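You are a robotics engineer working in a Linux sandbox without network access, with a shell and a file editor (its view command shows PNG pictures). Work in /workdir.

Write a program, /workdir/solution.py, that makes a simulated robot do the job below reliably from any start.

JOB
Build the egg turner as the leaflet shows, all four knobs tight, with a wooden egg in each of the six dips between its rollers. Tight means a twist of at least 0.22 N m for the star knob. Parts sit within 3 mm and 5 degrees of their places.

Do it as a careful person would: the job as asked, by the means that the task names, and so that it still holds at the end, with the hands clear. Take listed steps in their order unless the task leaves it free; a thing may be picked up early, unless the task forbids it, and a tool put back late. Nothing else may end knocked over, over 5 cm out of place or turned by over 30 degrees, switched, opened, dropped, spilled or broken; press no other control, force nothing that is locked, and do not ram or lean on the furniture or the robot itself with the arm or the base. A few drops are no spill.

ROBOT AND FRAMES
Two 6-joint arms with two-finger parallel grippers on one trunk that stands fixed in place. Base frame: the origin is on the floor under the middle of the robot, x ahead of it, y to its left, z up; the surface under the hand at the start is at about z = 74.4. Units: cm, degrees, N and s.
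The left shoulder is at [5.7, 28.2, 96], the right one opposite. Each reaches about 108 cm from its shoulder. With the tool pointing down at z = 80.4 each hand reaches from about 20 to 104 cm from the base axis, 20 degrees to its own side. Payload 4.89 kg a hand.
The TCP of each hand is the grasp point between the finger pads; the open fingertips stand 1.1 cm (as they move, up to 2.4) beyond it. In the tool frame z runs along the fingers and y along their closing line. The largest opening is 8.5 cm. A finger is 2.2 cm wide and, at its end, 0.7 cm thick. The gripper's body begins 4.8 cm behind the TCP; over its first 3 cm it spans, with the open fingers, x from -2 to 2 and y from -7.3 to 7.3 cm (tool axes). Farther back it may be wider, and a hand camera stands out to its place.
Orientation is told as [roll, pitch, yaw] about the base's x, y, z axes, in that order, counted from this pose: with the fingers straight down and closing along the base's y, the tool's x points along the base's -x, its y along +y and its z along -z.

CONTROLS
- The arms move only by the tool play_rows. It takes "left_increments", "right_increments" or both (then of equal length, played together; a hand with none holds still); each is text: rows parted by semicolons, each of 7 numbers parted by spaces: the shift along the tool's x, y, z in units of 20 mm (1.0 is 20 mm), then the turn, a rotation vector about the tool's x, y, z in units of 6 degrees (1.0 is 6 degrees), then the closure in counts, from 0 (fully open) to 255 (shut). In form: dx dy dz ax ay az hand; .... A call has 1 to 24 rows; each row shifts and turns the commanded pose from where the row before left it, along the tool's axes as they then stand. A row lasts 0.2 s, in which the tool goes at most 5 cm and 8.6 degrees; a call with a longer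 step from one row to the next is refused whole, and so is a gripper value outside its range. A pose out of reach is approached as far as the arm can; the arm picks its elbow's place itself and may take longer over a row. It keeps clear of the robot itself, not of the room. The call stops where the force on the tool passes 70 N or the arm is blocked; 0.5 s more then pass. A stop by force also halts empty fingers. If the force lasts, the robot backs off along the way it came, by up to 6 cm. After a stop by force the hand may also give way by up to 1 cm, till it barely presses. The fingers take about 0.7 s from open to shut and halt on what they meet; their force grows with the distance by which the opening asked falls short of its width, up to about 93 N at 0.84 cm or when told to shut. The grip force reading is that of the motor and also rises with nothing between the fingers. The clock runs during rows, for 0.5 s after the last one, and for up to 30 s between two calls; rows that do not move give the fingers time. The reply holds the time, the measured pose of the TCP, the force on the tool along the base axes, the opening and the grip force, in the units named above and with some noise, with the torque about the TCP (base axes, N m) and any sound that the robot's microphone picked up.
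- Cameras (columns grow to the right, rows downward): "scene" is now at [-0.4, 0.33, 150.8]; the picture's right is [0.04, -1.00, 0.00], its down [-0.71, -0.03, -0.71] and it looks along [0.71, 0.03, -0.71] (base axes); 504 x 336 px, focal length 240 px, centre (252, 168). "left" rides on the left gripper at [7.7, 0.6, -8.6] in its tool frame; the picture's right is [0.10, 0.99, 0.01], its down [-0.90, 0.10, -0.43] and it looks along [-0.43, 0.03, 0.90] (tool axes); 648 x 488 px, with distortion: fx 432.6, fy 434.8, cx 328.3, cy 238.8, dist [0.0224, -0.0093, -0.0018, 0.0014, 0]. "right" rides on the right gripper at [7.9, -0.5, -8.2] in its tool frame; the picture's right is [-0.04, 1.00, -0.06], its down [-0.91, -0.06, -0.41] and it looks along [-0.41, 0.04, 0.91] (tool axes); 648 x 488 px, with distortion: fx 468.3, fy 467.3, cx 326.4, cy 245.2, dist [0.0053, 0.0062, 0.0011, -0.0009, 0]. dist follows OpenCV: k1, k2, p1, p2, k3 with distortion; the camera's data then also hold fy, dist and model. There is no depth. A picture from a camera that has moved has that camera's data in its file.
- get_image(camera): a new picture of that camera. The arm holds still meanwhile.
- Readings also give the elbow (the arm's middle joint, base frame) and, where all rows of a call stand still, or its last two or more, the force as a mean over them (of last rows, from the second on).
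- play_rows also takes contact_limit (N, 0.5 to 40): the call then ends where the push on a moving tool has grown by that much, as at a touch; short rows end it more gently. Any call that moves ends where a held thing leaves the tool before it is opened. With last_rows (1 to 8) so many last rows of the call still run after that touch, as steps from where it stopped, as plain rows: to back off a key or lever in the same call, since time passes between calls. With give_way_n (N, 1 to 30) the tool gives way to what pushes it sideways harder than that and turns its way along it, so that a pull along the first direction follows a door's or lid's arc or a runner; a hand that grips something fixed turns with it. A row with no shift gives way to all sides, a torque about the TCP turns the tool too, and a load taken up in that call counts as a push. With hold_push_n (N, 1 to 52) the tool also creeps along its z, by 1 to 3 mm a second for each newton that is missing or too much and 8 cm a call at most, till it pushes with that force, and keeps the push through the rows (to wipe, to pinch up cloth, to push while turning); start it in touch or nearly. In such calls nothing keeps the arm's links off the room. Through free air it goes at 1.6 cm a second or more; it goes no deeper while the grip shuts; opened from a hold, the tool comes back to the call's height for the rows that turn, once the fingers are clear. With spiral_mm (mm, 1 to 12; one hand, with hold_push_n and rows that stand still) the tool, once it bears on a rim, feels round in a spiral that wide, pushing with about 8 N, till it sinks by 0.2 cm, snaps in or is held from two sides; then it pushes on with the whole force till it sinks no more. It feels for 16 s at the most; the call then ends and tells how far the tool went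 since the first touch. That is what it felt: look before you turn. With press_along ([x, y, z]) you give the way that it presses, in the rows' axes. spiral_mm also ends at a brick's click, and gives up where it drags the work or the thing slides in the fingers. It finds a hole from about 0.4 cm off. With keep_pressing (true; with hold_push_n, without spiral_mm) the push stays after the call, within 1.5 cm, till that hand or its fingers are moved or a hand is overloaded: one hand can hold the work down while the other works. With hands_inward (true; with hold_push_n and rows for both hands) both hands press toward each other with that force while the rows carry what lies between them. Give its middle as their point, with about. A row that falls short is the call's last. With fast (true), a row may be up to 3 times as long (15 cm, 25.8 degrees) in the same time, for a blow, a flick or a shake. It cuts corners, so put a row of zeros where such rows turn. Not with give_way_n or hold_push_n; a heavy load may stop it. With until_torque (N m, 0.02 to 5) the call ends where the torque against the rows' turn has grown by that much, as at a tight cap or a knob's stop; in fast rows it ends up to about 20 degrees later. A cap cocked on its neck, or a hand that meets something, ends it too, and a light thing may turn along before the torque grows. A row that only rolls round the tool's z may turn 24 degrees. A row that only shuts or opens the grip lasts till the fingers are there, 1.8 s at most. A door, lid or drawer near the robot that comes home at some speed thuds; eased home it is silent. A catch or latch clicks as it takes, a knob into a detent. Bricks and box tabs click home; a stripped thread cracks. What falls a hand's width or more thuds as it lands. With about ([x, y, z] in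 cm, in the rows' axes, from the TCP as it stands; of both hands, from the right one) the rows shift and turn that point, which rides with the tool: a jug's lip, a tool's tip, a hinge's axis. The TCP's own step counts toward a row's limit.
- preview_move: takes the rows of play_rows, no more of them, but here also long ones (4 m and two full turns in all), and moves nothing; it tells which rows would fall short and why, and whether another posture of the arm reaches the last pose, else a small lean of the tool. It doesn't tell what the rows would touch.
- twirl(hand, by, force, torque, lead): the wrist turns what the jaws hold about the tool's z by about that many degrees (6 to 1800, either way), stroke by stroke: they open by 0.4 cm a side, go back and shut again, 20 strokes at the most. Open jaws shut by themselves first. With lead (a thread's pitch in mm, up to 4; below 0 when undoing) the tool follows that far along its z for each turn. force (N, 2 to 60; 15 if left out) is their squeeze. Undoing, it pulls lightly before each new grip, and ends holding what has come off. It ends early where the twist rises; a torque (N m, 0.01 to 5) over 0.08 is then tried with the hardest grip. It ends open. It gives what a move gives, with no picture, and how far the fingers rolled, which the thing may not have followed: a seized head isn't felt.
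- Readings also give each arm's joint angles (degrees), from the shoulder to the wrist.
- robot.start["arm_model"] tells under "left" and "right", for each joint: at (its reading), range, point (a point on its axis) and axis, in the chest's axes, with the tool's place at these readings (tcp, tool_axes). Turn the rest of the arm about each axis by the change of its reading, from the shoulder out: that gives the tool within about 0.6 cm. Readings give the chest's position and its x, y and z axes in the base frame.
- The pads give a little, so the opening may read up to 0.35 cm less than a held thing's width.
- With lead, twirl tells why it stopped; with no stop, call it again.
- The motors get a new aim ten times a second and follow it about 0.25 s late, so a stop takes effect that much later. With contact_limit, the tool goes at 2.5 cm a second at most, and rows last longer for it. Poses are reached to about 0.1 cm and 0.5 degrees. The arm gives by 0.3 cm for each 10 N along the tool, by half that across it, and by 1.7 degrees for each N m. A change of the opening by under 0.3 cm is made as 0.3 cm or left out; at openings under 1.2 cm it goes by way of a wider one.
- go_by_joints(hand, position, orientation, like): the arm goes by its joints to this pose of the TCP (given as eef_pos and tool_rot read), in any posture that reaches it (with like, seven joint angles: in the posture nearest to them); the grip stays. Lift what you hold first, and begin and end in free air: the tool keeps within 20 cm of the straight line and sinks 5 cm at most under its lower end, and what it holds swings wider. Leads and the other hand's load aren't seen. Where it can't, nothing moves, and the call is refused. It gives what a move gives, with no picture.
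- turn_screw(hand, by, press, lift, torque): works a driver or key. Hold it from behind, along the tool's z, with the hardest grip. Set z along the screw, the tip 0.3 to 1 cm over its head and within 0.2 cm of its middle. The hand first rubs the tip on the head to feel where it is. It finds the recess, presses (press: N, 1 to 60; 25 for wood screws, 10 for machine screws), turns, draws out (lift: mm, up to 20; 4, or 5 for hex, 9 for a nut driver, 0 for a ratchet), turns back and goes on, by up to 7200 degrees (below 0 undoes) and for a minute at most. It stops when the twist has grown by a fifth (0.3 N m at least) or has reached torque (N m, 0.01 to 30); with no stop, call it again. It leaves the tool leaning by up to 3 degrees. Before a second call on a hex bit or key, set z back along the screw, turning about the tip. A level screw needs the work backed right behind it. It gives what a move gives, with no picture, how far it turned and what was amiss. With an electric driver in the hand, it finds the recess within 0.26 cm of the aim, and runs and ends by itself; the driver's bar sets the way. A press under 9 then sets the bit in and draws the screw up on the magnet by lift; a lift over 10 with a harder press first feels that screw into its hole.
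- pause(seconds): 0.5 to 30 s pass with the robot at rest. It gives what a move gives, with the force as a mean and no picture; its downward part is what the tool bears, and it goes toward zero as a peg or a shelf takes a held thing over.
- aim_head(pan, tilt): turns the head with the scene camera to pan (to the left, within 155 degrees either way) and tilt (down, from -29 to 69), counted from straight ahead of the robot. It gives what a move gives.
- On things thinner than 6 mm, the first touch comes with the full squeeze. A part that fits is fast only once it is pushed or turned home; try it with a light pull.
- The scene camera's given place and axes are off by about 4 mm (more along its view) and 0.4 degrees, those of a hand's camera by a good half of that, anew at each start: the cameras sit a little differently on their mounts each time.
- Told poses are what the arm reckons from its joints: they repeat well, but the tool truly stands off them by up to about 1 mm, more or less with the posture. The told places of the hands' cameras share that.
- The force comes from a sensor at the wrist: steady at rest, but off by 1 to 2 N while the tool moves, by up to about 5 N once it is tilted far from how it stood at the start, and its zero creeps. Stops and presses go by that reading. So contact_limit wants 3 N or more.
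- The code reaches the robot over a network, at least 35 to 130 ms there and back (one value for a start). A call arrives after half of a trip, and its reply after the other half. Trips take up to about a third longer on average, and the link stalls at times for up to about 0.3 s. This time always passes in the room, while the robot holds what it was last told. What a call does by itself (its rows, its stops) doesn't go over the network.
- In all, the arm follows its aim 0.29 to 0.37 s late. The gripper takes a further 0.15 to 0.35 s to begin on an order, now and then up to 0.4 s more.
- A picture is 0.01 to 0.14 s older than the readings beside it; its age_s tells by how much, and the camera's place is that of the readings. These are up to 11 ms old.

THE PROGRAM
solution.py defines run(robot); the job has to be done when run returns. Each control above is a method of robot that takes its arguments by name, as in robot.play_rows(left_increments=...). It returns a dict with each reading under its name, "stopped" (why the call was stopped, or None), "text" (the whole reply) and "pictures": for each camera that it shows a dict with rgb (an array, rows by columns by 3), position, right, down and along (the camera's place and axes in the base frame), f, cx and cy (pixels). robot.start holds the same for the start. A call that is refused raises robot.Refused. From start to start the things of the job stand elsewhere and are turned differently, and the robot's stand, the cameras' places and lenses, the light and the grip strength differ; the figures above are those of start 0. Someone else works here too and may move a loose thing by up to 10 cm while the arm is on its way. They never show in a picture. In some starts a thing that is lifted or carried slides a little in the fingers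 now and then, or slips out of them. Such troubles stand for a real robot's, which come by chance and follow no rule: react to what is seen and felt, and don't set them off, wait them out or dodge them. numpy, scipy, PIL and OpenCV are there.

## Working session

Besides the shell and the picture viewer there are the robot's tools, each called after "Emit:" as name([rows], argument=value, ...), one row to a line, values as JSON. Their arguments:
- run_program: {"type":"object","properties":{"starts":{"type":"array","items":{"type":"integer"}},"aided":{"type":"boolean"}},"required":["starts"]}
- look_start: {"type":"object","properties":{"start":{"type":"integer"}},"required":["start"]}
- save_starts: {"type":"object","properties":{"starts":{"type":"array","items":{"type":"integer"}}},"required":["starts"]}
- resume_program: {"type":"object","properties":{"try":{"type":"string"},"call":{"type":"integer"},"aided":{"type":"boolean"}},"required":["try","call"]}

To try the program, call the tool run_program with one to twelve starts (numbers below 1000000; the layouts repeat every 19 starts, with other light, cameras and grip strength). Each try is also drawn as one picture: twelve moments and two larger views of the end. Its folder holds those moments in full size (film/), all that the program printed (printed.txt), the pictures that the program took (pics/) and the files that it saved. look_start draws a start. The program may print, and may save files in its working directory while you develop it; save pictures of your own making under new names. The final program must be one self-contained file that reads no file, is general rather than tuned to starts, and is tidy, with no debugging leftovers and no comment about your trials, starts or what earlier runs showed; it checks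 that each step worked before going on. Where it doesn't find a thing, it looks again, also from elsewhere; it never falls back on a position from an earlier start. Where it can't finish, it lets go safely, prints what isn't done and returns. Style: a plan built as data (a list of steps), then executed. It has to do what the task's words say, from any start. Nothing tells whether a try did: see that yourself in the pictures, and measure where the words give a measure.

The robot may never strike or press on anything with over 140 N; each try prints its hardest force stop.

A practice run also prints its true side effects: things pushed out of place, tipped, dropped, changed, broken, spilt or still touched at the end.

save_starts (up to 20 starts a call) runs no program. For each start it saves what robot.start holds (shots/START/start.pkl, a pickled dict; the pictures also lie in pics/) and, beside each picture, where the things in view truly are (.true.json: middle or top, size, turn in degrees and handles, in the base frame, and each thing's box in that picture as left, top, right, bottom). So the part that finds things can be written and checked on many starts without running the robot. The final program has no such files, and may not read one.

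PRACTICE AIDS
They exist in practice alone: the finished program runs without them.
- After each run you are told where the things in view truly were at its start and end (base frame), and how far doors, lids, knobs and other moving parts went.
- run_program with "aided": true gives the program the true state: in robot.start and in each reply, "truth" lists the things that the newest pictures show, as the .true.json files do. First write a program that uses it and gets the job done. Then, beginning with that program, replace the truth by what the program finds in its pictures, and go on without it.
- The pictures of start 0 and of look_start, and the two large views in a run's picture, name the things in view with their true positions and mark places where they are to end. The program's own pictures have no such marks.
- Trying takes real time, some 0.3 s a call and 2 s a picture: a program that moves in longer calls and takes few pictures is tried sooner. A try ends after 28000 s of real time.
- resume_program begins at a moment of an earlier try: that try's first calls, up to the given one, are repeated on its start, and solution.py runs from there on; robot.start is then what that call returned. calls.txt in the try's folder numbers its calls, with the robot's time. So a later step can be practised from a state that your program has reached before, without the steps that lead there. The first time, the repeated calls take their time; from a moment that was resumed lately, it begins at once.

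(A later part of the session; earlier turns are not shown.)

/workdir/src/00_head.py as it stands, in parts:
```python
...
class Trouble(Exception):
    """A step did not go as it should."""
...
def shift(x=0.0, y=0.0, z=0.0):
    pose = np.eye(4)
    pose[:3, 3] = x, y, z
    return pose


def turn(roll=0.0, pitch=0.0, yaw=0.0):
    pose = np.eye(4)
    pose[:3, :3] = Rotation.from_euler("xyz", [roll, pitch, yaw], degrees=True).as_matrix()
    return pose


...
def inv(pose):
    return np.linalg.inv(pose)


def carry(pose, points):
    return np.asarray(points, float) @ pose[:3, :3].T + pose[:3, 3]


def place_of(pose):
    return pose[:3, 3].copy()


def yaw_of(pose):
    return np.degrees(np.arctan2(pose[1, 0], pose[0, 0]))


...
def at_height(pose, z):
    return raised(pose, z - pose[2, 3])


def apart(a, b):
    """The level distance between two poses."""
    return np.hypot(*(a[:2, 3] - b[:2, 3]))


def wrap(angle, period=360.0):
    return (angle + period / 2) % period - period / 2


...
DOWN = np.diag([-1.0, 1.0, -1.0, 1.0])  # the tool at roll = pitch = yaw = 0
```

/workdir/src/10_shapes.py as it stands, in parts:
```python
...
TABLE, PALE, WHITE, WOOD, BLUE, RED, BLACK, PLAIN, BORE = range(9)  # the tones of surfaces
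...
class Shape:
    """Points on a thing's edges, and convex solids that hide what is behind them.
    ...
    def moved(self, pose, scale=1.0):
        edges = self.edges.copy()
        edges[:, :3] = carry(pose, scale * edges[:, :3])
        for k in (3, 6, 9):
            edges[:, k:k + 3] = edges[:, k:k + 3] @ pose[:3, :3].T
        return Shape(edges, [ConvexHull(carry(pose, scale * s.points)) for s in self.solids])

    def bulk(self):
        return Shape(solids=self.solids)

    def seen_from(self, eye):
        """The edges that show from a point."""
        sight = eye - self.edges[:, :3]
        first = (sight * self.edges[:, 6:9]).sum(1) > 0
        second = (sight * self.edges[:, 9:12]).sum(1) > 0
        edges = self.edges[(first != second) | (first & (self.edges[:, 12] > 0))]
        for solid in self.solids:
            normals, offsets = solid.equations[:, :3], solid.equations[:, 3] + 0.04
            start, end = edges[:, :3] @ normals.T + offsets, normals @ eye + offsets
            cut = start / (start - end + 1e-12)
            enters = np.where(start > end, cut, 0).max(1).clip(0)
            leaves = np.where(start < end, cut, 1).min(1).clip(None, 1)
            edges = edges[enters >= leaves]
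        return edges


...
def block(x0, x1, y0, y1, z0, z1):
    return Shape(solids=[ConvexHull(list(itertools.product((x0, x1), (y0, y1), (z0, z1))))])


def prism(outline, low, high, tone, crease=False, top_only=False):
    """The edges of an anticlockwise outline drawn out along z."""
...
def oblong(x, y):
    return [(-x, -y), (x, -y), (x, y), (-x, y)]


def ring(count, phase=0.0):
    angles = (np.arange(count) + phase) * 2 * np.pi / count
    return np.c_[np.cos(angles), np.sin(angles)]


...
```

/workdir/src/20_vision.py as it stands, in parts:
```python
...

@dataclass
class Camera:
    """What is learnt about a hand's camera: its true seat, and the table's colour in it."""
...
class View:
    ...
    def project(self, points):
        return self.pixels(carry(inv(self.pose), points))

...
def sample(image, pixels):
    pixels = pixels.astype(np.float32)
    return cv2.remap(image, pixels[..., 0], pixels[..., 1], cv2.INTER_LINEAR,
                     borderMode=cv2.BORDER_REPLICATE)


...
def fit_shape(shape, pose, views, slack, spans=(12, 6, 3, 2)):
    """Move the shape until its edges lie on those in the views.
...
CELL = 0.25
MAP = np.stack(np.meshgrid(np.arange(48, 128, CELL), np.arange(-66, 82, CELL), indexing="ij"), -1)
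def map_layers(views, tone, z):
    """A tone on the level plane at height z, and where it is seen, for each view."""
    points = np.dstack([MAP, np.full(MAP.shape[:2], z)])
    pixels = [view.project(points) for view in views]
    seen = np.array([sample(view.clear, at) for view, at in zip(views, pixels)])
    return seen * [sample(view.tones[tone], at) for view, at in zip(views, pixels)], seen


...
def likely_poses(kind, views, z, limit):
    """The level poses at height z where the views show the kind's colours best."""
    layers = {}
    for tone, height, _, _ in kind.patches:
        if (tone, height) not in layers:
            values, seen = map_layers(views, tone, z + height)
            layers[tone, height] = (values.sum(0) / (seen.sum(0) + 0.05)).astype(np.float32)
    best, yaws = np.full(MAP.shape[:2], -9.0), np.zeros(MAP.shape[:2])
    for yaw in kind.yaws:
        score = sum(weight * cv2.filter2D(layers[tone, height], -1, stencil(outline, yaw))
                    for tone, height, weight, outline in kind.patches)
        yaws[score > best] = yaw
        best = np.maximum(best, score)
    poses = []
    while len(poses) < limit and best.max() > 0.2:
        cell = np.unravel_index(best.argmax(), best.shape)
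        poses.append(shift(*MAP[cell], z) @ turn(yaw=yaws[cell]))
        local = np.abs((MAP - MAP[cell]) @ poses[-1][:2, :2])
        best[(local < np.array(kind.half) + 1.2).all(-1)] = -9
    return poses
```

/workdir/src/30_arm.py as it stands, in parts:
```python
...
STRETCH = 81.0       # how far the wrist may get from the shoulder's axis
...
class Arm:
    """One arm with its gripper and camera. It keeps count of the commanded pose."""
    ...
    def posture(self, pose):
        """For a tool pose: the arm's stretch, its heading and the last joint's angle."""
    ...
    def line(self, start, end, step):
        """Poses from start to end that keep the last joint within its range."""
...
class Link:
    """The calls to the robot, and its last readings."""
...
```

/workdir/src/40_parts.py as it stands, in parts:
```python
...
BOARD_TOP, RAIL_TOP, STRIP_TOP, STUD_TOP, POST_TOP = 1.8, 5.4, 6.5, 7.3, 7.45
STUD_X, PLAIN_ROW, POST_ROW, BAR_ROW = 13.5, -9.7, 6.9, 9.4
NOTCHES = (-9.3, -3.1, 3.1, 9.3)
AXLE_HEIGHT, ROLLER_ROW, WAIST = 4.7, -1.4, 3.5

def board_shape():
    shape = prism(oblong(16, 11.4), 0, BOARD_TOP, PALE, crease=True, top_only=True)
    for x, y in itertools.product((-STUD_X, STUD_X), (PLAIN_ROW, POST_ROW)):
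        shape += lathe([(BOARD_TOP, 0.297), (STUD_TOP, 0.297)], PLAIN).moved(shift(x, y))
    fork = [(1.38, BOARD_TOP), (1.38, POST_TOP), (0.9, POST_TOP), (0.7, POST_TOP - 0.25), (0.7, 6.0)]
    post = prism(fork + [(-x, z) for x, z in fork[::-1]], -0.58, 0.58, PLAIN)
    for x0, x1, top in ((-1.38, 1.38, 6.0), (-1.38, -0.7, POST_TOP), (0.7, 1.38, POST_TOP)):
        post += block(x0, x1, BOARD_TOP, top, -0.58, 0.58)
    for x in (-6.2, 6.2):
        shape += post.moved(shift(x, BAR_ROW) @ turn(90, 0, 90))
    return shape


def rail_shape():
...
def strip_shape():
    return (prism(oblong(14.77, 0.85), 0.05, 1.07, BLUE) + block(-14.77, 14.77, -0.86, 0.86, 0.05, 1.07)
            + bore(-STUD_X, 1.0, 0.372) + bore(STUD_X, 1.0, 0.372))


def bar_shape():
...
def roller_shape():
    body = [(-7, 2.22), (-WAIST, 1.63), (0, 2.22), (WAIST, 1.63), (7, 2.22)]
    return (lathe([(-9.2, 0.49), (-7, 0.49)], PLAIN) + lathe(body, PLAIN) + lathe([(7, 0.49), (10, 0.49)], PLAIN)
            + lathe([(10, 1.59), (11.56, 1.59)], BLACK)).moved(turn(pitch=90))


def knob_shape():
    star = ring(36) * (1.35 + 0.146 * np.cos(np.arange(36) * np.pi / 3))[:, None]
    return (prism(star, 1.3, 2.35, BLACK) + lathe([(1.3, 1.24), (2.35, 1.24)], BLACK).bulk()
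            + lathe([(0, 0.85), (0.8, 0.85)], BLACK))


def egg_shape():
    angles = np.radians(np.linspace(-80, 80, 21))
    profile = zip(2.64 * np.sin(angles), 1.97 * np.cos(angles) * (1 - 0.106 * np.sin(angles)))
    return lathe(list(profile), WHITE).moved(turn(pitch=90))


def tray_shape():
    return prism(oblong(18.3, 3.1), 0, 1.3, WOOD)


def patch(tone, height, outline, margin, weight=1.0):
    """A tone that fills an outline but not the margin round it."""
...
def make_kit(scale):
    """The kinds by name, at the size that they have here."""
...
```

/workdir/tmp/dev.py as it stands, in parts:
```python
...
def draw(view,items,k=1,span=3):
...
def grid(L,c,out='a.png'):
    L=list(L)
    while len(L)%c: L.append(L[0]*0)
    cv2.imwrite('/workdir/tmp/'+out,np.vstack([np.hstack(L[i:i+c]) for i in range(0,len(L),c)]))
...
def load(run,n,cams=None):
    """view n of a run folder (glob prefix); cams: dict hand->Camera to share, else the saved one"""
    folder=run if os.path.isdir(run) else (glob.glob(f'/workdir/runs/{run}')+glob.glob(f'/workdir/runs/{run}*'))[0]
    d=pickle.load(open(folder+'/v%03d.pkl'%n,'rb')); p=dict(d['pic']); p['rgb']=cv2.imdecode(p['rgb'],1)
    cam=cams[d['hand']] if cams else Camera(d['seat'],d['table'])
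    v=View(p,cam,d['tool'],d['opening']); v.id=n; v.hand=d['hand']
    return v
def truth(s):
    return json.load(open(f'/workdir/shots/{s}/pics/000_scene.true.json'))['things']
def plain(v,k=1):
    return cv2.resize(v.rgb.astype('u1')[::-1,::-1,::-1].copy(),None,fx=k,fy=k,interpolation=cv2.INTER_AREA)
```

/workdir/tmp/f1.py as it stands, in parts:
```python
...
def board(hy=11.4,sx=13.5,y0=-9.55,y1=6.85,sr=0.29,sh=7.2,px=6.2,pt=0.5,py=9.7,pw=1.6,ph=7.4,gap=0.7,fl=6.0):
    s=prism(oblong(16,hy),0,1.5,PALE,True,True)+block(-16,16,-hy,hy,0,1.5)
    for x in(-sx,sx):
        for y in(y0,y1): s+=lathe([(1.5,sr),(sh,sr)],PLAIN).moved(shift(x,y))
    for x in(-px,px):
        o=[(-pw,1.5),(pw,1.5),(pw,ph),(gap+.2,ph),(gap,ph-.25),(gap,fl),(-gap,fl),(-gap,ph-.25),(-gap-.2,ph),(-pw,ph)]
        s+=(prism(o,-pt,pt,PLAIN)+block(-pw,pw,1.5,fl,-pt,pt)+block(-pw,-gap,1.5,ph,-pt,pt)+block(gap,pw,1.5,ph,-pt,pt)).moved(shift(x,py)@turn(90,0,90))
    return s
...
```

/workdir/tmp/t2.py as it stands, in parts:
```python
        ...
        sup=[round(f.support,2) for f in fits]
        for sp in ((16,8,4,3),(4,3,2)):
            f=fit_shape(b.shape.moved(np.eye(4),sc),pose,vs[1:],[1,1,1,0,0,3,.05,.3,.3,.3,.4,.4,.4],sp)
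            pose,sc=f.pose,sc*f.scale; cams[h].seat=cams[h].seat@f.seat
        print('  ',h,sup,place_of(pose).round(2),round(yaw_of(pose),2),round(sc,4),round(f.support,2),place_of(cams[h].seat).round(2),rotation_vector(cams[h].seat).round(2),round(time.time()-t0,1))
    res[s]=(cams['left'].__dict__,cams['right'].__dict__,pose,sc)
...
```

```bash
cd /workdir && sed -i 's/        for sp in ((16,8,4,3),(4,3,2)):/        pose=at_height(pose,T["foot_top_z"][0])\n        for sp in ((16,8,4,3),(4,3,2)):/; s/\[1,1,1,0,0,3,.05,.3/[1,1,0,0,0,3,.05,.3/; s/,sup,place_of/,place_of/' tmp/t2.py && python3 tmp/t2.py | awk 'NR<=12' && cat > tmp/t3.py <<'EOF'
exec(open('/workdir/tmp/dev.py').read())
import time
res=pickle.load(open('/workdir/tmp/cal010.pkl','rb'))
NAMES={'rail':'rail','strip':'strip','bar':'bar','roller':'roller','egg':'egg'}
kinds=sys.argv[1].split(','); ims=[]
for s in (map(int,sys.argv[2].split(',')) if len(sys.argv)>2 else res):
    l,r,B,sc=res[s]; cams={'left':Camera(**l),'right':Camera(**r)}
    V=[load(f'010_start{s}',n,cams) for n in (0,1,2,6,7,8)]
    kit=make_kit(sc); z=B[2,3]; items=[]
    for k in kinds:
        kind=kit[k]; n={'rail':2,'strip':2,'bar':1,'roller':4,'knob':4,'egg':6,'tray':1}[k]; t0=time.time()
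        out=[]
        for p in likely_poses(kind,V,z+kind.rest,n+3):
            ys={'egg':(0,180),'knob':(0,20,40)}.get(k,(0,))
            f=max((fit_shape(kind.shape,p@turn(yaw=y),V,kind.slack) for y in ys),key=lambda f:f.support)
            c=carry(f.pose,[1.2*sc*(k=='roller'),0,0])
            tr=[t for t in truth(s) if k in t['name'].split()]
            txt='%.2f/%d'%(f.support,f.count)
            if tr:
                t=min(tr,key=lambda t:np.hypot(*(c-t['centre'])[:2])); d=np.hypot(*(c-t['centre'])[:2])
                txt+=' d%.1f'%d+(' a%.0f'%wrap(yaw_of(f.pose)-t['yaw']-90*(k in('roller','egg')),360 if k in('roller','egg') else 180) if d<2 else '')
            else: txt+=' (%.0f,%.0f)'%tuple(c[:2])
            out.append(txt); items.append((kind.shape,f.pose))
        print(s,k,' | '.join(out),'t%.1f'%(time.time()-t0))
grid([draw(v,items) for v in V],3)
EOF
python3 tmp/t3.py rail,strip,bar,roller | sort -k2,2 -s
```

```text
1 truth [87.7, 3.0] 74.0 -97.0 0.947
   left [87.72  2.93 74.  ] -97.18 0.9452 0.97 [-0.26 -0.14 -0.03] [-0.2  -0.01  0.23] 1.1
   right [87.68  2.98 74.  ] -97.07 0.9486 0.97 [-0.14  0.12 -0.48] [-0.19  0.18 -0.03] 1.0
2 truth [86.2, 7.9] 74.0 97.0 1.047
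   left [86.18  7.89 74.  ] 97.0 1.0454 0.97 [-0.01  0.14 -0.37] [-0.04 -0.21 -0.09] 1.0
   right [86.21  7.9  74.  ] 96.95 1.0473 0.98 [ 0.04 -0.02 -0.38] [0.06 0.19 0.32] 1.0
3 truth [85.2, 6.9] 73.6 97.0 1.081
   left [85.27  6.94 73.6 ] 96.73 1.0823 0.97 [ 0.05 -0.19 -0.  ] [0.04 0.43 0.19] 1.0
   right [85.23  6.98 73.6 ] 96.71 1.0827 0.98 [ 0.08 -0.01 -0.23] [ 0.03 -0.14 -0.07] 1.0
4 truth [86.7, 13.0] 73.7 -88.0 1.041
   left [86.64 13.13 73.7 ] -87.52 1.0396 0.96 [ 0.14  0.26 -0.52] [-0.1  -0.08 -0.12] 1.0
   right [86.65 13.08 73.7 ] -87.61 1.0391 0.97 [-0.23  0.09 -0.1 ] [-0.13 -0.01  0.17] 1.0
1 bar 0.98/509 d0.1 a-0 | 0.44/451 d11.3 | 0.30/500 d12.5 | 0.34/125 d55.1 t1.6
2 bar 0.99/470 d0.1 a0 | 0.38/330 d14.1 | 0.41/471 d12.5 | 0.19/97 d51.3 t1.7
3 bar 0.97/496 d0.1 a-0 | 0.37/524 d13.0 | 0.36/418 d14.5 t1.6
4 bar 0.97/439 d0.1 a-0 | 0.44/397 d12.4 | 0.42/316 d14.0 | 0.42/165 d54.4 t1.5
6 bar 0.92/531 d0.0 a-0 | 0.33/549 d12.6 | 0.34/450 d14.3 t1.6
8 bar 0.98/521 d0.1 a0 | 0.44/471 d12.5 | 0.37/453 d13.8 t1.6
9 bar 0.99/248 d0.1 a-0 | 0.44/191 d12.1 | 0.33/273 d13.1 | 0.38/100 d44.0 t1.5
10 bar 0.91/357 d0.2 a-0 | 0.32/414 d11.0 | 0.29/281 d12.4 t1.4
11 bar 0.95/329 d0.1 a-0 | 0.36/278 d11.3 | 0.36/321 d13.0 t1.6
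13 bar 0.89/321 d0.0 a-0 | 0.22/415 d11.2 | 0.34/295 d14.8 | 0.44/184 d108.9 t1.5
14 bar 0.88/458 d0.1 a0 | 0.29/554 d11.6 | 0.33/310 d12.8 t1.5
15 bar 0.90/498 d0.1 a0 | 0.45/131 d55.4 | 0.08/91 d59.6 | 0.32/507 d11.9 t1.7
1 rail 0.95/389 d0.2 a0 | 0.88/351 d0.3 a-0 | 0.31/526 d47.3 | 0.48/460 d94.7 | 0.47/302 d115.1 t1.7
2 rail 0.73/362 d1.2 a-0 | 0.77/294 d0.7 a-0 | 0.39/321 d52.6 | 0.38/631 d46.9 | 0.33/523 d82.7 t1.4
3 rail 0.98/389 d0.1 a-0 | 0.96/345 d0.2 a-0 | 0.53/219 d40.6 | 0.33/644 d47.8 | 0.54/197 d21.1 t1.3
4 rail 0.95/362 d0.0 a0 | 0.94/346 d0.2 a0 | 0.35/643 d40.1 | 0.35/602 d82.7 | 0.40/267 d47.5 t1.3
6 rail 0.95/554 d0.0 a-0 | 0.96/626 d0.0 a-0 | 0.42/354 d53.6 | 0.58/140 d105.0 | 0.44/532 d38.9 t1.4
8 rail 0.97/457 d0.1 a0 | 0.94/339 d0.1 a0 | 0.37/642 d42.6 | 0.48/258 d106.5 | 0.51/124 d38.6 t1.3
9 rail 0.96/373 d0.2 a-0 | 0.96/571 d0.1 a-0 | 0.39/719 d29.6 | 0.39/192 d61.2 | 0.44/299 d52.4 t1.3
10 rail 0.91/601 d0.1 a0 | 0.97/479 d0.2 a0 | 0.43/711 d30.4 | 0.42/182 d92.2 | 0.54/277 d86.1 t1.8
11 rail 0.96/480 d0.2 a0 | 0.92/686 d0.1 a-0 | 0.41/405 d49.3 | 0.42/693 d26.4 | 0.02/189 d80.6 t1.7
13 rail 0.96/668 d0.0 a0 | 0.91/779 d0.1 a0 | 0.36/769 d31.7 | 0.48/502 d64.1 | 0.65/206 d86.7 t1.6
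14 rail 0.75/334 d1.2 a-0 | 0.73/303 d1.0 a0 | 0.49/225 d24.8 | 0.49/248 d107.9 | 0.40/367 d56.0 t1.9
15 rail 0.96/404 d0.1 a0 | 0.96/482 d0.1 a-0 | 0.36/686 d42.0 | 0.28/761 d54.8 | 0.39/193 d113.1 t1.8
1 roller 0.94/439 d0.1 a-0 | 0.94/572 d0.1 a-0 | 0.40/487 d3.9 | 0.37/84 d96.5 | 0.38/547 d4.1 | 0.21/100 d38.1 | 0.25/593 d11.7 t2.7
2 roller 0.93/384 d0.0 a-1 | 0.52/108 d40.0 | 0.35/546 d44.4 | 0.40/374 d4.4 | 0.61/546 d0.3 a-3 | 0.41/418 d5.1 | 0.92/416 d0.1 a-0 t2.5
3 roller 0.93/480 d0.0 a0 | 0.39/156 d33.9 | 0.37/448 d5.1 | 0.39/450 d4.8 | 0.36/463 d7.8 | 0.37/608 d27.5 | 0.48/520 d1.6 a-8 t2.6
4 roller 0.92/406 d0.1 a0 | 0.38/503 d7.2 | 0.87/561 d0.1 a-0 | 0.35/407 d4.9 | 0.20/601 d24.9 | 0.41/631 d9.7 | 0.37/617 d6.2 t2.5
6 roller 0.93/331 d0.1 a-0 | 0.45/497 d1.6 a-10 | 0.35/386 d27.4 | 0.40/323 d4.8 | 0.32/142 d34.0 | 0.20/564 d19.9 | 0.40/355 d19.4 t2.5
8 roller 0.91/343 d0.1 a-0 | 0.49/528 d0.8 a-4 | 0.38/362 d5.2 | 0.35/452 d5.1 | 0.26/544 d41.9 | 0.33/564 d7.6 | 0.24/613 d41.5 t2.5
9 roller 0.94/469 d0.2 a-0 | 0.85/667 d0.1 a-0 | 0.39/560 d6.1 | 0.41/518 d4.5 | 0.30/113 d42.7 | 0.34/788 d16.5 | 0.79/482 d0.0 a-0 t2.5
10 roller 0.92/408 d0.1 a-0 | 0.38/130 d41.4 | 0.92/535 d0.1 a-0 | 0.28/589 d41.0 | 0.28/607 d15.1 | 0.30/607 d19.8 | 0.39/474 d4.0 t2.6
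11 roller 0.95/368 d0.1 a0 | 0.94/501 d0.1 a0 | 0.39/453 d4.3 | 0.39/548 d4.7 | 0.93/570 d0.1 a0 | 0.24/613 d23.3 | 0.34/583 d10.4 t2.4
13 roller 0.94/494 d0.1 a0 | 0.96/344 d0.1 a0 | 0.40/406 d4.1 | 0.40/480 d2.6 | 0.38/111 d101.5 | 0.95/440 d0.1 a0 | 0.47/459 d2.0 a14 t2.6
14 roller 0.91/409 d0.2 a0 | 0.37/113 d37.7 | 0.43/120 d33.1 | 0.42/471 d6.3 | 0.54/580 d0.9 a-6 | 0.40/436 d4.2 | 0.95/476 d0.2 a0 t2.7
15 roller 0.39/83 d41.7 | 0.22/649 d23.9 | 0.36/383 d7.0 | 0.38/350 d5.3 | 0.91/337 d0.3 a-0 | 0.27/159 d100.4 | 0.50/471 d1.1 a-7 t2.6
1 strip 0.98/544 d0.1 a-1 | 0.99/418 d0.1 a-0 | 0.66/380 d14.3 | 0.48/497 d15.1 | 0.50/369 d14.8 t1.6
2 strip 0.89/333 d0.0 a0 | 1.00/487 d0.1 a0 | 0.65/213 d8.4 | 0.41/333 d15.7 | 0.58/485 d8.5 t1.3
3 strip 0.89/483 d0.2 a-0 | 0.99/579 d0.1 a0 | 0.61/288 d13.6 | 0.52/424 d16.0 | 0.72/376 d16.5 t1.3
4 strip 0.76/329 d0.0 a-0 | 1.00/433 d0.1 a-0 | 0.65/122 d15.8 | 0.57/406 d13.8 | 0.90/201 d16.6 t1.2
6 strip 0.99/595 d0.0 a0 | 0.94/579 d0.1 a-0 | 0.56/487 d15.8 | 0.74/310 d16.9 | 0.74/384 d15.2 t1.3
8 strip 1.00/611 d0.1 a-0 | 1.00/595 d0.1 a0 | 0.68/406 d16.0 | 0.55/492 d15.3 | 0.61/491 d15.7 t1.3
9 strip 0.82/385 d0.2 a0 | 0.94/421 d0.1 a-0 | 0.66/191 d10.6 | 0.42/383 d15.0 | 0.86/191 d15.4 t1.2
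10 strip 0.98/507 d0.1 a0 | 1.00/511 d0.1 a-0 | 0.57/431 d13.2 | 0.52/402 d14.9 | 0.56/511 d12.6 t1.4
11 strip 0.81/606 d0.1 a0 | 0.91/451 d0.1 a0 | 0.44/356 d14.4 | 0.58/406 d16.3 | 0.43/455 d8.0 t1.6
13 strip 0.94/587 d0.1 a-0 | 0.94/648 d0.0 a-0 | 0.53/520 d14.7 | 0.44/518 d13.0 | 0.50/601 d12.2 t1.4
14 strip 0.98/411 d0.0 a-0 | 0.90/602 d0.1 a-1 | 0.49/437 d11.2 | 0.86/180 d14.4 | 0.57/455 d10.5 t1.5
15 strip 1.00/508 d0.1 a-0 | 0.98/481 d0.1 a0 | 0.50/532 d7.7 | 0.74/298 d14.6 | 0.37/458 d14.4 t1.7
```

```bash
cd /workdir && cat >> tmp/dev.py <<'EOF'
def fake_arms(s=0):
    class R: pass
    r=R(); r.start=pickle.load(open(f'/workdir/shots/{s}/start.pkl','rb')); link=Link(r)
    return Arm(link,'left'),Arm(link,'right')
EOF
cat > tmp/t4.py <<'EOF'
exec(open('/workdir/tmp/dev.py').read())
for s in range(19):
    L,R=fake_arms(s); T=truth(s); t=T[0]; sc=t['size'][0]/32; z=t['foot_top_z'][0]
    if s==0: print(L.shoulder,L.side_step,L.tool_length,L.wrist_step)
    B=shift(*t['centre'][:2],z)@turn(yaw=t['yaw']); far=1 if t['yaw']<0 else -1
    row=POST_ROW if far>0 else PLAIN_ROW
    eggs=np.array([e['centre'] for e in T if 'egg' in e['name'] and e['centre'][2]>z+2.25*sc]); el=carry(inv(B),eggs)
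    p=np.polyfit(el[:,0],-far*el[:,1],1); gap=min(np.polyval(p,[-16*sc,16*sc]))-(11.4+3.1)*sc
    out=[]
    for off,lean in ((6.2,0),(6.2,20),(11,0),(11,15),(11,30)):
        best=[]
        for arm in (L,R):
            for pull in np.arange(-5,15,.1):
                P=B@shift(0,-far*pull)@shift(-far*arm.side*off*sc,row*sc,7.3*sc+4.5)
                tool=P@turn(pitch=-far*arm.side*lean)@DOWN
                if arm.posture(tool)[0]<STRETCH: break
            best.append(pull)
        out.append('%5.1f/%4.1f'%tuple(best))
    st=[]
    for pull in (0,4.5):
      for x in (-13.5,13.5):
        c=carry(B@shift(0,-far*pull),[far*x*sc,row*sc,7.3*sc+3.5]); r=[]
        for arm in (L,R):
            h=np.degrees(np.arctan2(*(c-arm.shoulder)[1::-1]))
            for lean in range(0,60):
                if all(arm.posture(shift(*c)@turn(0,-lean,h+d)@DOWN)[0]<STRETCH for d in (-30,30)): break
            r.append(lean)
        st.append('%2d/%2d'%tuple(r))
    print('%2d'%s,'near' if far<0 else 'far ','gap %4.1f'%gap,' '.join(out),' | studs',' '.join(st))
EOF
python3 tmp/t4.py
```

```text
[ 5.97 42.01 96.01] 13.405396 24.200044000000002 10.002815000000005
 0 far  gap  5.7   3.4/ 2.3   1.1/-2.4   2.2/-0.3   0.8/-3.4  -0.2/-5.0  | studs  4/44 30/ 0  0/27 16/ 0
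 1 far  gap  6.5   4.5/ 5.6   2.5/ 0.5   3.5/ 2.9   2.3/-0.6   1.4/-3.4  | studs  8/59 32/ 4  0/39 17/ 0
 2 near gap  1.4   2.9/11.5  -0.7/ 8.4   0.8/ 9.7  -1.5/ 7.7  -3.4/ 6.1  | studs  0/59 41/24  0/59 25/11
 3 near gap  1.8   2.4/10.3  -1.3/ 7.3   0.2/ 8.5  -2.2/ 6.6  -4.1/ 5.1  | studs  0/59 42/21  0/59 26/ 8
 4 far  gap  4.1  -0.3/11.4  -2.6/ 6.7  -1.6/ 8.7  -2.9/ 5.6  -4.0/ 3.1  | studs  0/59 21/19  0/59  9/ 7
 5 far  gap  4.0   4.9/ 6.9   1.2/ 3.8   2.8/ 5.2   0.4/ 3.2  -1.7/ 1.6  | studs  4/59 53/11  0/33 31/ 0
 6 far  gap  2.8   3.3/ 4.8   0.7/ 0.6   1.8/ 2.3   0.2/-0.5  -1.1/-2.7  | studs  3/59 35/ 3  0/36 21/ 0
 7 near gap  1.8   3.5/ 5.3   0.9/ 1.0   2.1/ 3.0   0.4/ 0.1  -0.9/-2.2  | studs  4/59 33/ 5  0/33 18/ 0
 8 far  gap  3.4  -0.6/ 6.8  -2.7/ 1.9  -1.8/ 4.0  -3.0/ 0.7  -4.0/-2.0  | studs  0/59 18/ 6  0/53  7/ 0
 9 far  gap  3.4   0.8/12.5  -1.5/ 7.9  -0.5/ 9.9  -1.8/ 6.8  -2.9/ 4.2  | studs  0/59 23/22  0/59 11/10
10 far  gap  5.8   5.2/10.0   2.0/ 6.3   3.5/ 8.0   1.4/ 5.6  -0.3/ 3.6  | studs  7/59 43/19  0/52 26/ 6
11 far  gap  3.2   1.5/ 4.7  -2.4/ 1.9  -0.6/ 3.1  -3.3/ 1.3  -5.0/-0.1  | studs  0/41 35/ 6  0/24 22/ 0
12 far  gap  5.5   8.8/10.3   5.2/ 7.1   6.9/ 8.5   4.5/ 6.4   2.6/ 4.8  | studs 15/59 59/21  4/53 45/ 8
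13 far  gap  5.3   4.8/ 8.6   2.4/ 4.1   3.5/ 6.2   2.1/ 3.1   0.9/ 0.6  | studs  8/59 36/12  0/59 21/ 1
14 near gap  3.2  -2.2/ 3.6  -5.0/ 1.0  -4.4/ 2.2  -5.0/ 0.6  -5.0/-0.7  | studs  0/32 23/ 4  0/18 13/ 0
15 far  gap  3.0   9.0/14.0   5.3/10.9   7.0/12.3   4.5/10.3   2.5/ 8.7  | studs 15/59 59/34  4/59 47/19
16 far  gap  1.7   0.2/ 3.9  -2.1/-0.7  -1.1/ 1.3  -2.5/-1.7  -3.6/-4.2  | studs  0/59 22/ 0  0/33 10/ 0
17 far  gap  2.8   1.5/ 4.4  -0.8/-0.3   0.2/ 1.7  -1.2/-1.4  -2.2/-4.0  | studs  0/59 26/ 1  0/37 13/ 0
18 far  gap  2.7   3.4/ 8.6  -0.3/ 5.5   1.4/ 7.0  -1.0/ 4.9  -3.0/ 3.3  | studs  1/59 39/16  0/38 23/ 4
```

```bash
cd /workdir && cat > tmp/t5.py <<'EOF'
exec(open('/workdir/tmp/dev.py').read())
res=pickle.load(open('/workdir/tmp/cal010.pkl','rb')); ims=[]
for s in (2,8,11,13):
    l,r,B,sc=res[s]; cams={'left':Camera(**l),'right':Camera(**r)}
    v=load(f'010_start{s}',8,cams); t=v.tones
    f=lambda *k: cv2.resize((np.dstack([t[i] for i in k])*255).astype('u1')[::-1,::-1],None,fx=.7,fy=.7,interpolation=cv2.INTER_AREA)
    ims+=[plain(v,.7),f(BLACK,TABLE,WOOD),f(PALE,WHITE,RED)]
grid(ims,3)
EOF
python3 tmp/t5.py;  python3 tmp/t3.py knob,egg,tray 2,8,11,13| sort -k2,2 -s; python3 tmp/t5.py
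```

```text
2 egg 1.00/181 d0.0 a-0 | 0.94/129 d0.0 a0 | 0.94/176 d0.1 a-0 | 0.85/154 d0.1 a-0 | 0.83/147 d0.0 a0 | 0.90/143 d0.0 a0 | 0.33/37 d18.1 | 0.21/128 d41.2 | 0.42/21 d47.9 t1.1
8 egg 0.99/103 d0.1 a-2 | 0.93/137 d0.0 a0 | 0.96/130 d0.1 a0 | 0.95/155 d0.1 a1 | 0.92/143 d0.0 a-0 | 0.98/145 d0.1 a-0 | 0.24/37 d8.8 | 0.15/32 d20.8 | 0.27/100 d39.5 t1.0
11 egg 0.98/148 d0.0 a-0 | 0.98/136 d0.1 a2 | 0.99/158 d0.0 a1 | 1.00/141 d0.1 a1 | 0.99/165 d0.0 a2 | 0.98/161 d0.1 a1 | 0.48/26 d46.2 | 0.55/31 d34.6 | 0.31/125 d35.2 t1.0
13 egg 1.00/157 d0.1 a-1 | 0.94/159 d0.1 a-1 | 0.91/151 d0.1 a-0 | 0.92/135 d0.1 a1 | 0.99/168 d0.1 a2 | 0.95/164 d0.1 a1 | 0.43/11 d56.0 | 0.40/43 d38.1 | 0.17/44 d15.2 t1.0
2 knob 0.95/150 (72,-33) | 0.94/162 (66,-27) | 0.91/193 (68,29) | 0.94/197 (73,-26) | 0.43/124 (105,-28) | 0.41/137 (103,-22) | 0.49/112 (107,-35) t0.7
8 knob 0.97/147 (70,-25) | 0.92/184 (65,-16) | 0.94/178 (63,29) | 1.00/60 (63,-31) | 0.55/119 (97,-24) | 0.56/104 (97,-17) | 0.54/104 (97,-30) t0.6
11 knob 0.91/199 (70,-19) | 0.96/147 (70,-32) | 0.89/196 (73,-25) | 0.94/141 (65,-30) | 0.58/104 (98,-24) | 0.55/134 (95,-43) | 0.47/168 (96,-36) t0.7
13 knob 0.98/100 (72,-40) | 0.94/161 (72,-26) | 0.96/145 (72,-31) | 0.59/106 (101,-19) | 0.96/172 (65,-21) | 0.58/105 (102,-29) | 0.58/103 (102,-42) t0.7
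2 tray 0.80/787 (68,6) | 0.31/705 (87,-31) | 0.45/939 (78,4) | 0.37/916 (95,7) t1.5
8 tray 0.84/755 (66,7) | 0.27/663 (79,-29) | 0.02/254 (127,58) | 0.86/49 (131,80) t1.4
11 tray 0.80/810 (68,6) | 0.38/635 (79,-37) | 0.36/894 (78,1) | 0.36/968 (94,1) t1.4
13 tray 0.85/826 (68,4) | 0.53/521 (131,-35) | 0.39/278 (128,-56) | 0.30/687 (86,-30) t1.3
```

View /workdir/tmp/a.png

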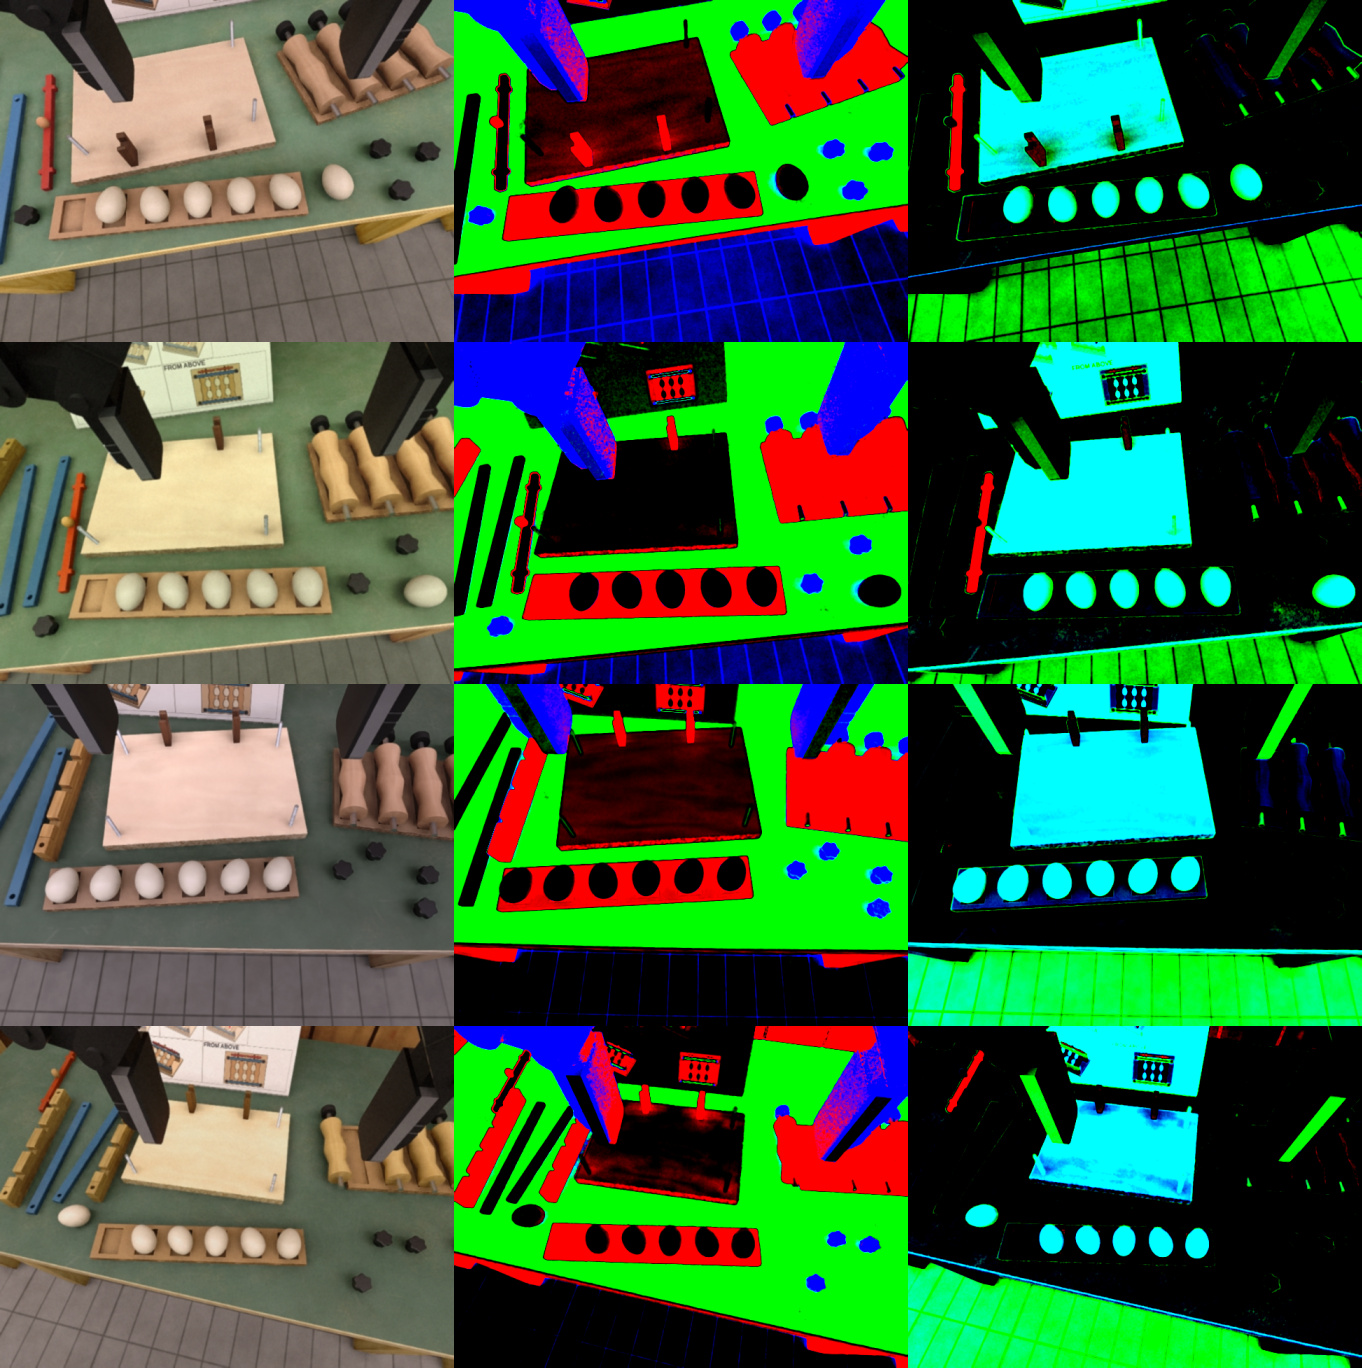

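```bash
cd /workdir && python3 - <<'EOF'
s=open('src/40_parts.py').read()
a=s.index('@dataclass\nclass Kind')
s=s[:a]+'''@dataclass(eq=False)
class Kind:
    """A kind of thing. Its x axis is its long one."""
    name: str
    number: int      # how many the kit has
    shape: Shape
    rest: float      # the height of its origin over the table
    patches: list    # its colours seen from above: tone, height, weight, outline
    yaws: range      # the turns at which to look for these
    room: tuple      # how far apart two finds have to be, along and across
    tries: list      # the poses, counted from a find, at which to begin a fit
    slack: tuple     # how unsure its pose is before a fit


def make_kit(scale):
    """The kinds by name, at the size that they have here."""
    flat = (1, 1, 0.02, 0, 0, 3)
    both_ways = [turn(), turn(yaw=180)]
    lengthwise = [shift(x) for x in (0, -1, 1, -2.2, 2.2)]
    body = np.array(oblong(7, 1.9)) - [WHEEL, 0]
    kinds = [
        Kind("board", 1, board_shape(), 0.0, patch(PALE, BOARD_TOP, oblong(16, 11.4), 2.0),
             range(0, 180, 4), (17, 13), both_ways, flat),
        Kind("tray", 1, tray_shape(), 0.0,
             patch(TABLE, 1.3, oblong(18.3, 3.1), 1.2, -0.7) + patch(WOOD, 1.3, oblong(18.3, 3.1), 1.2, 0.6),
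             range(0, 180, 2), (20, 5), lengthwise, flat),
        Kind("rail", 2, rail_shape(), 0.0, patch(WOOD, 2.2, oblong(14.8, 1.1), 2.0),
             range(0, 180, 2), (24, 2.1), lengthwise, flat),
        Kind("strip", 2, strip_shape(), 0.0, patch(BLUE, 0.7, oblong(14.8, 0.9), 1.2),
             range(0, 180, 2), (24, 1.8), lengthwise, flat),
        Kind("bar", 1, bar_shape(), 0.0, patch(RED, 0.7, oblong(11.5, 0.7), 1.2),
             range(0, 180, 2), (20, 3), lengthwise, flat),
        Kind("roller", 4, roller_shape(), 2.6, patch(BLACK, 0.0, oblong(1.0, 1.6), 1.2, 0.8)
             + [(WOOD, 0.5, 0.15, body), (TABLE, 0.5, -0.4, body)], range(0, 360, 6), (3, 3.5),
             [turn(yaw=yaw) @ shift(-WHEEL * scale) for yaw in range(-32, 33, 4)], (1, 1, 0.3, 0, 1, 5)),
        Kind("knob", 4, knob_shape(), 0.0, patch(BLACK, 1.8, 1.4 * ring(16), 1.2),
             range(1), (2.2, 2.2), [turn(yaw=yaw) for yaw in (0, 20, 40)], (1, 1, 0.02, 0, 0, 20)),
        Kind("egg", 6, egg_shape(), 2.4, patch(WHITE, 0.0, ring(16) * [2.6, 1.95], 1.0),
             range(0, 180, 15), (3.8, 3.2), both_ways, (1, 1, 0.4, 0, 5, 20)),
    ]
    for kind in kinds:
        kind.shape, kind.rest = kind.shape.moved(np.eye(4), scale), scale * kind.rest
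        kind.patches = [(tone, scale * z, weight, scale * outline) for tone, z, weight, outline in kind.patches]
    return {kind.name: kind for kind in kinds}
'''
s=s.replace("AXLE_HEIGHT, ROLLER_ROW, WAIST = 4.7, -1.4, 3.5","AXLE_HEIGHT, ROLLER_ROW, WAIST, WHEEL = 4.7, -1.4, 3.5, 10.8")
s=s.replace("crease=True, top_only=True)\n","crease=True, top_only=True)\n    shape += block(-16, 16, -11.4, 11.4, 0, BOARD_TOP)\n")
s=s.replace("return prism(oblong(18.3, 3.1), 0, 1.3, WOOD)","return prism(oblong(18.3, 3.1), 0, 1.3, WOOD) + block(-18.3, 18.3, -3.1, 3.1, 0, 1.3)")
open('src/40_parts.py','w').write(s)
s=open('src/20_vision.py').read()
s=s.replace("best[(local < np.array(kind.half) + 1.2).all(-1)] = -9","best[(local < kind.room).all(-1)] = -9")
open('src/20_vision.py','w').write(s)
s=open('src/10_shapes.py').read()
s=s.replace('''    def seen_from(self, eye):''','''    def corners(self):
        return np.vstack([solid.points for solid in self.solids])

    def distance(self, points):
        """About how far the nearest of the points is from the solids."""
        planes = [solid.equations for solid in self.solids]
        starts = np.cumsum([0] + [len(rows) for rows in planes[:-1]])
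        heights = np.c_[points, np.ones(len(points))] @ np.vstack(planes).T
        return np.maximum.reduceat(heights, starts, axis=1).min()

    def seen_from(self, eye):''')
open('src/10_shapes.py','w').write(s)
EOF
cat > src/50_bench.py <<'EOF'


# ---------------------------------------------------------------- what is where

@dataclass(eq=False)
class Thing:
    kind: Kind
    pose: np.ndarray

    def shape(self):
        return self.kind.shape.moved(self.pose)


def best_views(views, shape, pose, number):
    """The views that show most of the shape."""
    points = carry(pose, shape.edges[:, :3])[None]
    return sorted(views, key=lambda view: -sample(view.clear, view.project(points)).mean()
                  + 0.003 * apart(view.pose, pose))[:number]


class Bench:
    """What is known of the table and the things on it."""

    def __init__(self):
        self.scale = 1.0
        self.kit = make_kit(self.scale)
        self.board = None
        self.loose = []      # things on the table, in the base frame
        self.seated = {}     # parts by their seats, in the board's frame

    @property
    def table(self):
        return self.board[2, 3]

    @property
    def front(self):
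        """The middle of the board's near edge, with x pointing across the board."""
        return min((self.board @ turn(yaw=yaw) @ shift(-11.4 * self.scale) for yaw in (90, -90)),
                   key=lambda pose: pose[0, 3])

    def sized(self, seat):
        return shift(*((self.scale - 1) * place_of(seat))) @ seat

    def place(self, seat):
        return self.board @ self.sized(seat)

    def seated_shape(self):
        return sum((thing.shape() for thing in self.seated.values()), Shape())

    def obstacles(self, without=None):
        built = (self.kit["board"].shape + self.seated_shape()).bulk().moved(self.board)
        return sum((thing.shape().bulk() for thing in self.loose if thing is not without), built)

    def find_board(self, views, height):
        """Search the views for the board; tells whether it is there."""
        kind = self.kit["board"]
        shape = kind.shape + self.seated_shape()
        slack = kind.slack if self.board is not None else (1, 1, 0.5, 0, 0, 3, 0.05)
        fits = [fit_shape(shape, pose @ change, views, slack, (24, 12, 6, 3, 2))
                for pose in likely_poses(kind, views, height, 3) for change in kind.tries]
        fits = [fit for fit in fits if fit.count > 100 and fit.support > 0.7]
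        if fits:
            fit = max(fits, key=lambda fit: fit.support)
            self.board = fit.pose
            self.resize(fit.scale)
        return bool(fits)

    def resize(self, factor):
        self.scale *= factor
        if factor != 1:
            self.kit = make_kit(self.scale)

    def calibrate(self, camera, views, board_top):
        """Learn a camera's seat and the kit's size from views of the board, whose top has been felt."""
        for spans in ((16, 8, 4, 3), (4, 3, 2)):
            fit = fit_shape(self.kit["board"].shape, at_height(self.board, board_top - BOARD_TOP * self.scale),
                            views, (1, 1, 0, 0, 0, 3, 0.05, 0.3, 0.3, 0.3, 0.4, 0.4, 0.4), spans)
            self.board, camera.seat = fit.pose, camera.seat @ fit.seat
            self.resize(fit.scale)
        if fit.support < 0.7:
            raise Trouble("the views of the board do not agree")

    def track_board(self, views):
        """Follow the board's small moves: with all that is on it, then by its own edges."""
        own, seated = self.kit["board"].shape, self.seated_shape()
        for spans in ((10, 5, 3), (40, 20, 10, 5, 3)):
            fit = fit_shape(own + seated, self.board, views, (0.3, 0.3, 0, 0, 0, 1), spans)
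            if fit.support > 0.6:
                self.board = fit_shape(own + seated.bulk(), fit.pose, views, (0.02, 0.02, 0, 0, 0, 0.1), (3, 2)).pose
                return
        raise Trouble("the board is not where it was")

    def find(self, kind, views):
        """The loose things of a kind that the views show, the surest first."""
        fits = []
        for pose in likely_poses(kind, views, self.table + kind.rest, kind.number + 3):
            near = best_views(views, kind.shape, pose @ kind.tries[0], 3)
            rough = max((fit_shape(kind.shape, pose @ change, near[:2], kind.slack, (12, 5, 2))
                         for change in kind.tries), key=lambda fit: fit.support)
            fits.append(fit_shape(kind.shape, rough.pose, near, kind.slack, (4, 2)))
        taken = [self.board @ thing.pose for thing in self.seated.values() if thing.kind is kind]
        found = []
        for fit in sorted(fits, key=lambda fit: -fit.support * fit.count / (fit.count + 10)):
            others = taken + [thing.pose for thing in found]
            alone = all((np.abs(place_of(inv(fit.pose) @ other)[:2]) > kind.room).any() for other in others)
            if fit.support > 0.7 and fit.count > 25 and alone and len(others) < kind.number:
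                found.append(Thing(kind, fit.pose))
        return found

    def bare_table(self, views):
        """A map of how far it is from each cell to anything but bare table."""
        bare = cv2.medianBlur(map_layers(views, TABLE, self.table)[0].max(0).astype(np.float32), 3) > 0.5
        return CELL * cv2.distanceTransform(bare.astype(np.uint8), cv2.DIST_L2, 5)


def on_map(layer, points):
    return sample(layer, ((points[..., :2] - MAP[0, 0]) / CELL)[None, :, ::-1])[0]
EOF
cat > tmp/t3.py <<'EOF'
exec(open('/workdir/tmp/dev.py').read())
import time
res=pickle.load(open('/workdir/tmp/cal010.pkl','rb'))
kinds=sys.argv[1].split(','); ims=[]
for s in (map(int,sys.argv[2].split(',')) if len(sys.argv)>2 else res):
    l,r,B,sc=res[s]; cams={'left':Camera(**l),'right':Camera(**r)}
    V=[load(f'010_start{s}',n,cams) for n in range(12)]
    b=Bench(); b.board=B; b.resize(sc); line=[]; t0=time.time()
    for k in kinds:
        kind=b.kit[k]; out=[]
        found=b.find(kind,V)
        for f in found:
            c=carry(f.pose,[1.2*sc*(k=='roller'),0,0])
            tr=[t for t in truth(s) if k in t['name'].split()]
            if tr:
                t=min(tr,key=lambda t:np.hypot(*(c-t['centre'])[:2])); d=np.hypot(*(c-t['centre'])[:2])
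                out.append((d,abs(wrap(yaw_of(f.pose)-t['yaw']-90*(k in('roller','egg')),360 if k in('roller','egg') else 180))))
        line.append(f'{k} {len(found)}/{kind.number}'+(' %.1f %.0f'%tuple(np.max(out,0)) if out else ''))
    room=b.bare_table(V); F=b.front
    free=[on_map(room,carry(F,[(-d,y,0) for y in np.linspace(-16*sc,16*sc,65)])).min() for d in np.arange(0,7,.5)]
    print(s,' | '.join(line),'t%.0f'%(time.time()-t0),np.round(free,1))
    ims.append(cv2.applyColorMap((np.clip(room,0,4)*50+55*(room>0)).astype('u1')[::-1,::-1],cv2.COLORMAP_VIRIDIS))
grid([cv2.resize(i,None,fx=.8,fy=.8) for i in ims],3)
EOF
python3 tmp/t3.py tray,rail,strip,bar,roller,knob,egg
```

```text
1 tray 1/1 | rail 2/2 0.3 0 | strip 2/2 0.2 1 | bar 1/1 0.1 0 | roller 4/4 0.2 0 | knob 4/4 | egg 6/6 0.1 1 t12 [0.1 0.6 1.2 1.7 2.2 2.7 3.2 2.9 2.4 1.9 1.4 0.9 0.4 0. ]
2 tray 1/1 | rail 2/2 0.1 0 | strip 2/2 0.1 0 | bar 1/1 0.0 0 | roller 4/4 0.1 1 | knob 4/4 | egg 6/6 0.1 2 t12 [0.  0.5 0.7 0.2 0.  0.  0.  0.  0.  0.  0.  0.  0.  0. ]
3 tray 1/1 | rail 2/2 0.2 0 | strip 2/2 0.2 0 | bar 1/1 0.1 0 | roller 4/4 0.1 0 | knob 4/4 | egg 6/6 0.1 1 t12 [0.  0.5 0.8 0.3 0.  0.  0.  0.  0.  0.  0.  0.  0.  0. ]
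4 tray 1/1 | rail 2/2 0.2 0 | strip 2/2 0.1 0 | bar 1/1 0.1 0 | roller 4/4 0.1 0 | knob 4/4 | egg 6/6 0.1 2 t11 [0.  0.5 1.  1.5 1.6 1.1 0.6 0.1 0.  0.  0.  0.  0.  0. ]
6 tray 1/1 | rail 2/2 0.0 0 | strip 2/2 0.1 0 | bar 1/1 0.0 0 | roller 4/4 0.1 0 | knob 3/4 | egg 6/6 0.1 1 t12 [0.  0.5 1.  1.1 0.6 0.1 0.  0.  0.  0.  0.  0.  0.  0. ]
8 tray 1/1 | rail 2/2 0.1 0 | strip 2/2 0.1 0 | bar 1/1 0.0 0 | roller 4/4 0.1 0 | knob 4/4 | egg 6/6 0.1 2 t12 [0.  0.5 1.  1.5 1.3 0.8 0.3 0.  0.  0.  0.  0.  0.  0. ]
9 tray 1/1 | rail 2/2 0.2 0 | strip 2/2 0.2 0 | bar 1/1 0.1 0 | roller 4/4 0.1 0 | knob 4/4 | egg 6/6 0.1 1 t12 [0.  0.5 1.  1.5 1.1 0.6 0.1 0.  0.  0.  0.  0.  0.  0. ]
10 tray 1/1 | rail 2/2 0.2 0 | strip 2/2 0.1 0 | bar 1/1 0.2 0 | roller 4/4 0.1 0 | knob 4/4 | egg 6/6 0.1 0 t13 [0.  0.4 0.9 1.4 1.9 2.5 2.4 1.9 1.4 0.9 0.4 0.  0.  0. ]
11 tray 1/1 | rail 2/2 0.2 0 | strip 2/2 0.2 0 | bar 1/1 0.1 0 | roller 4/4 0.2 0 | knob 4/4 | egg 6/6 0.1 1 t14 [0.  0.5 1.  1.5 1.  0.5 0.  0.  0.  0.  0.  0.  0.  0. ]
13 tray 1/1 | rail 2/2 0.1 0 | strip 2/2 0.1 0 | bar 1/1 0.0 0 | roller 4/4 0.1 0 | knob 4/4 | egg 6/6 0.1 1 t12 [0.  0.5 1.  1.5 2.  2.5 2.2 1.7 1.2 0.7 0.2 0.  0.  0. ]
14 tray 0/1 | rail 2/2 0.2 0 | strip 2/2 0.0 1 | bar 1/1 0.1 0 | roller 4/4 0.1 0 | knob 4/4 | egg 6/6 0.1 1 t13 [0.  0.5 1.  1.5 1.1 0.6 0.1 0.  0.  0.  0.  0.  0.  0. ]
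15 tray 1/1 | rail 2/2 0.1 0 | strip 2/2 0.1 0 | bar 1/1 0.1 0 | roller 4/4 0.3 0 | knob 4/4 | egg 6/6 0.1 1 t13 [0.  0.5 1.  1.5 1.3 0.8 0.3 0.  0.  0.  0.  0.  0.  0. ]
```

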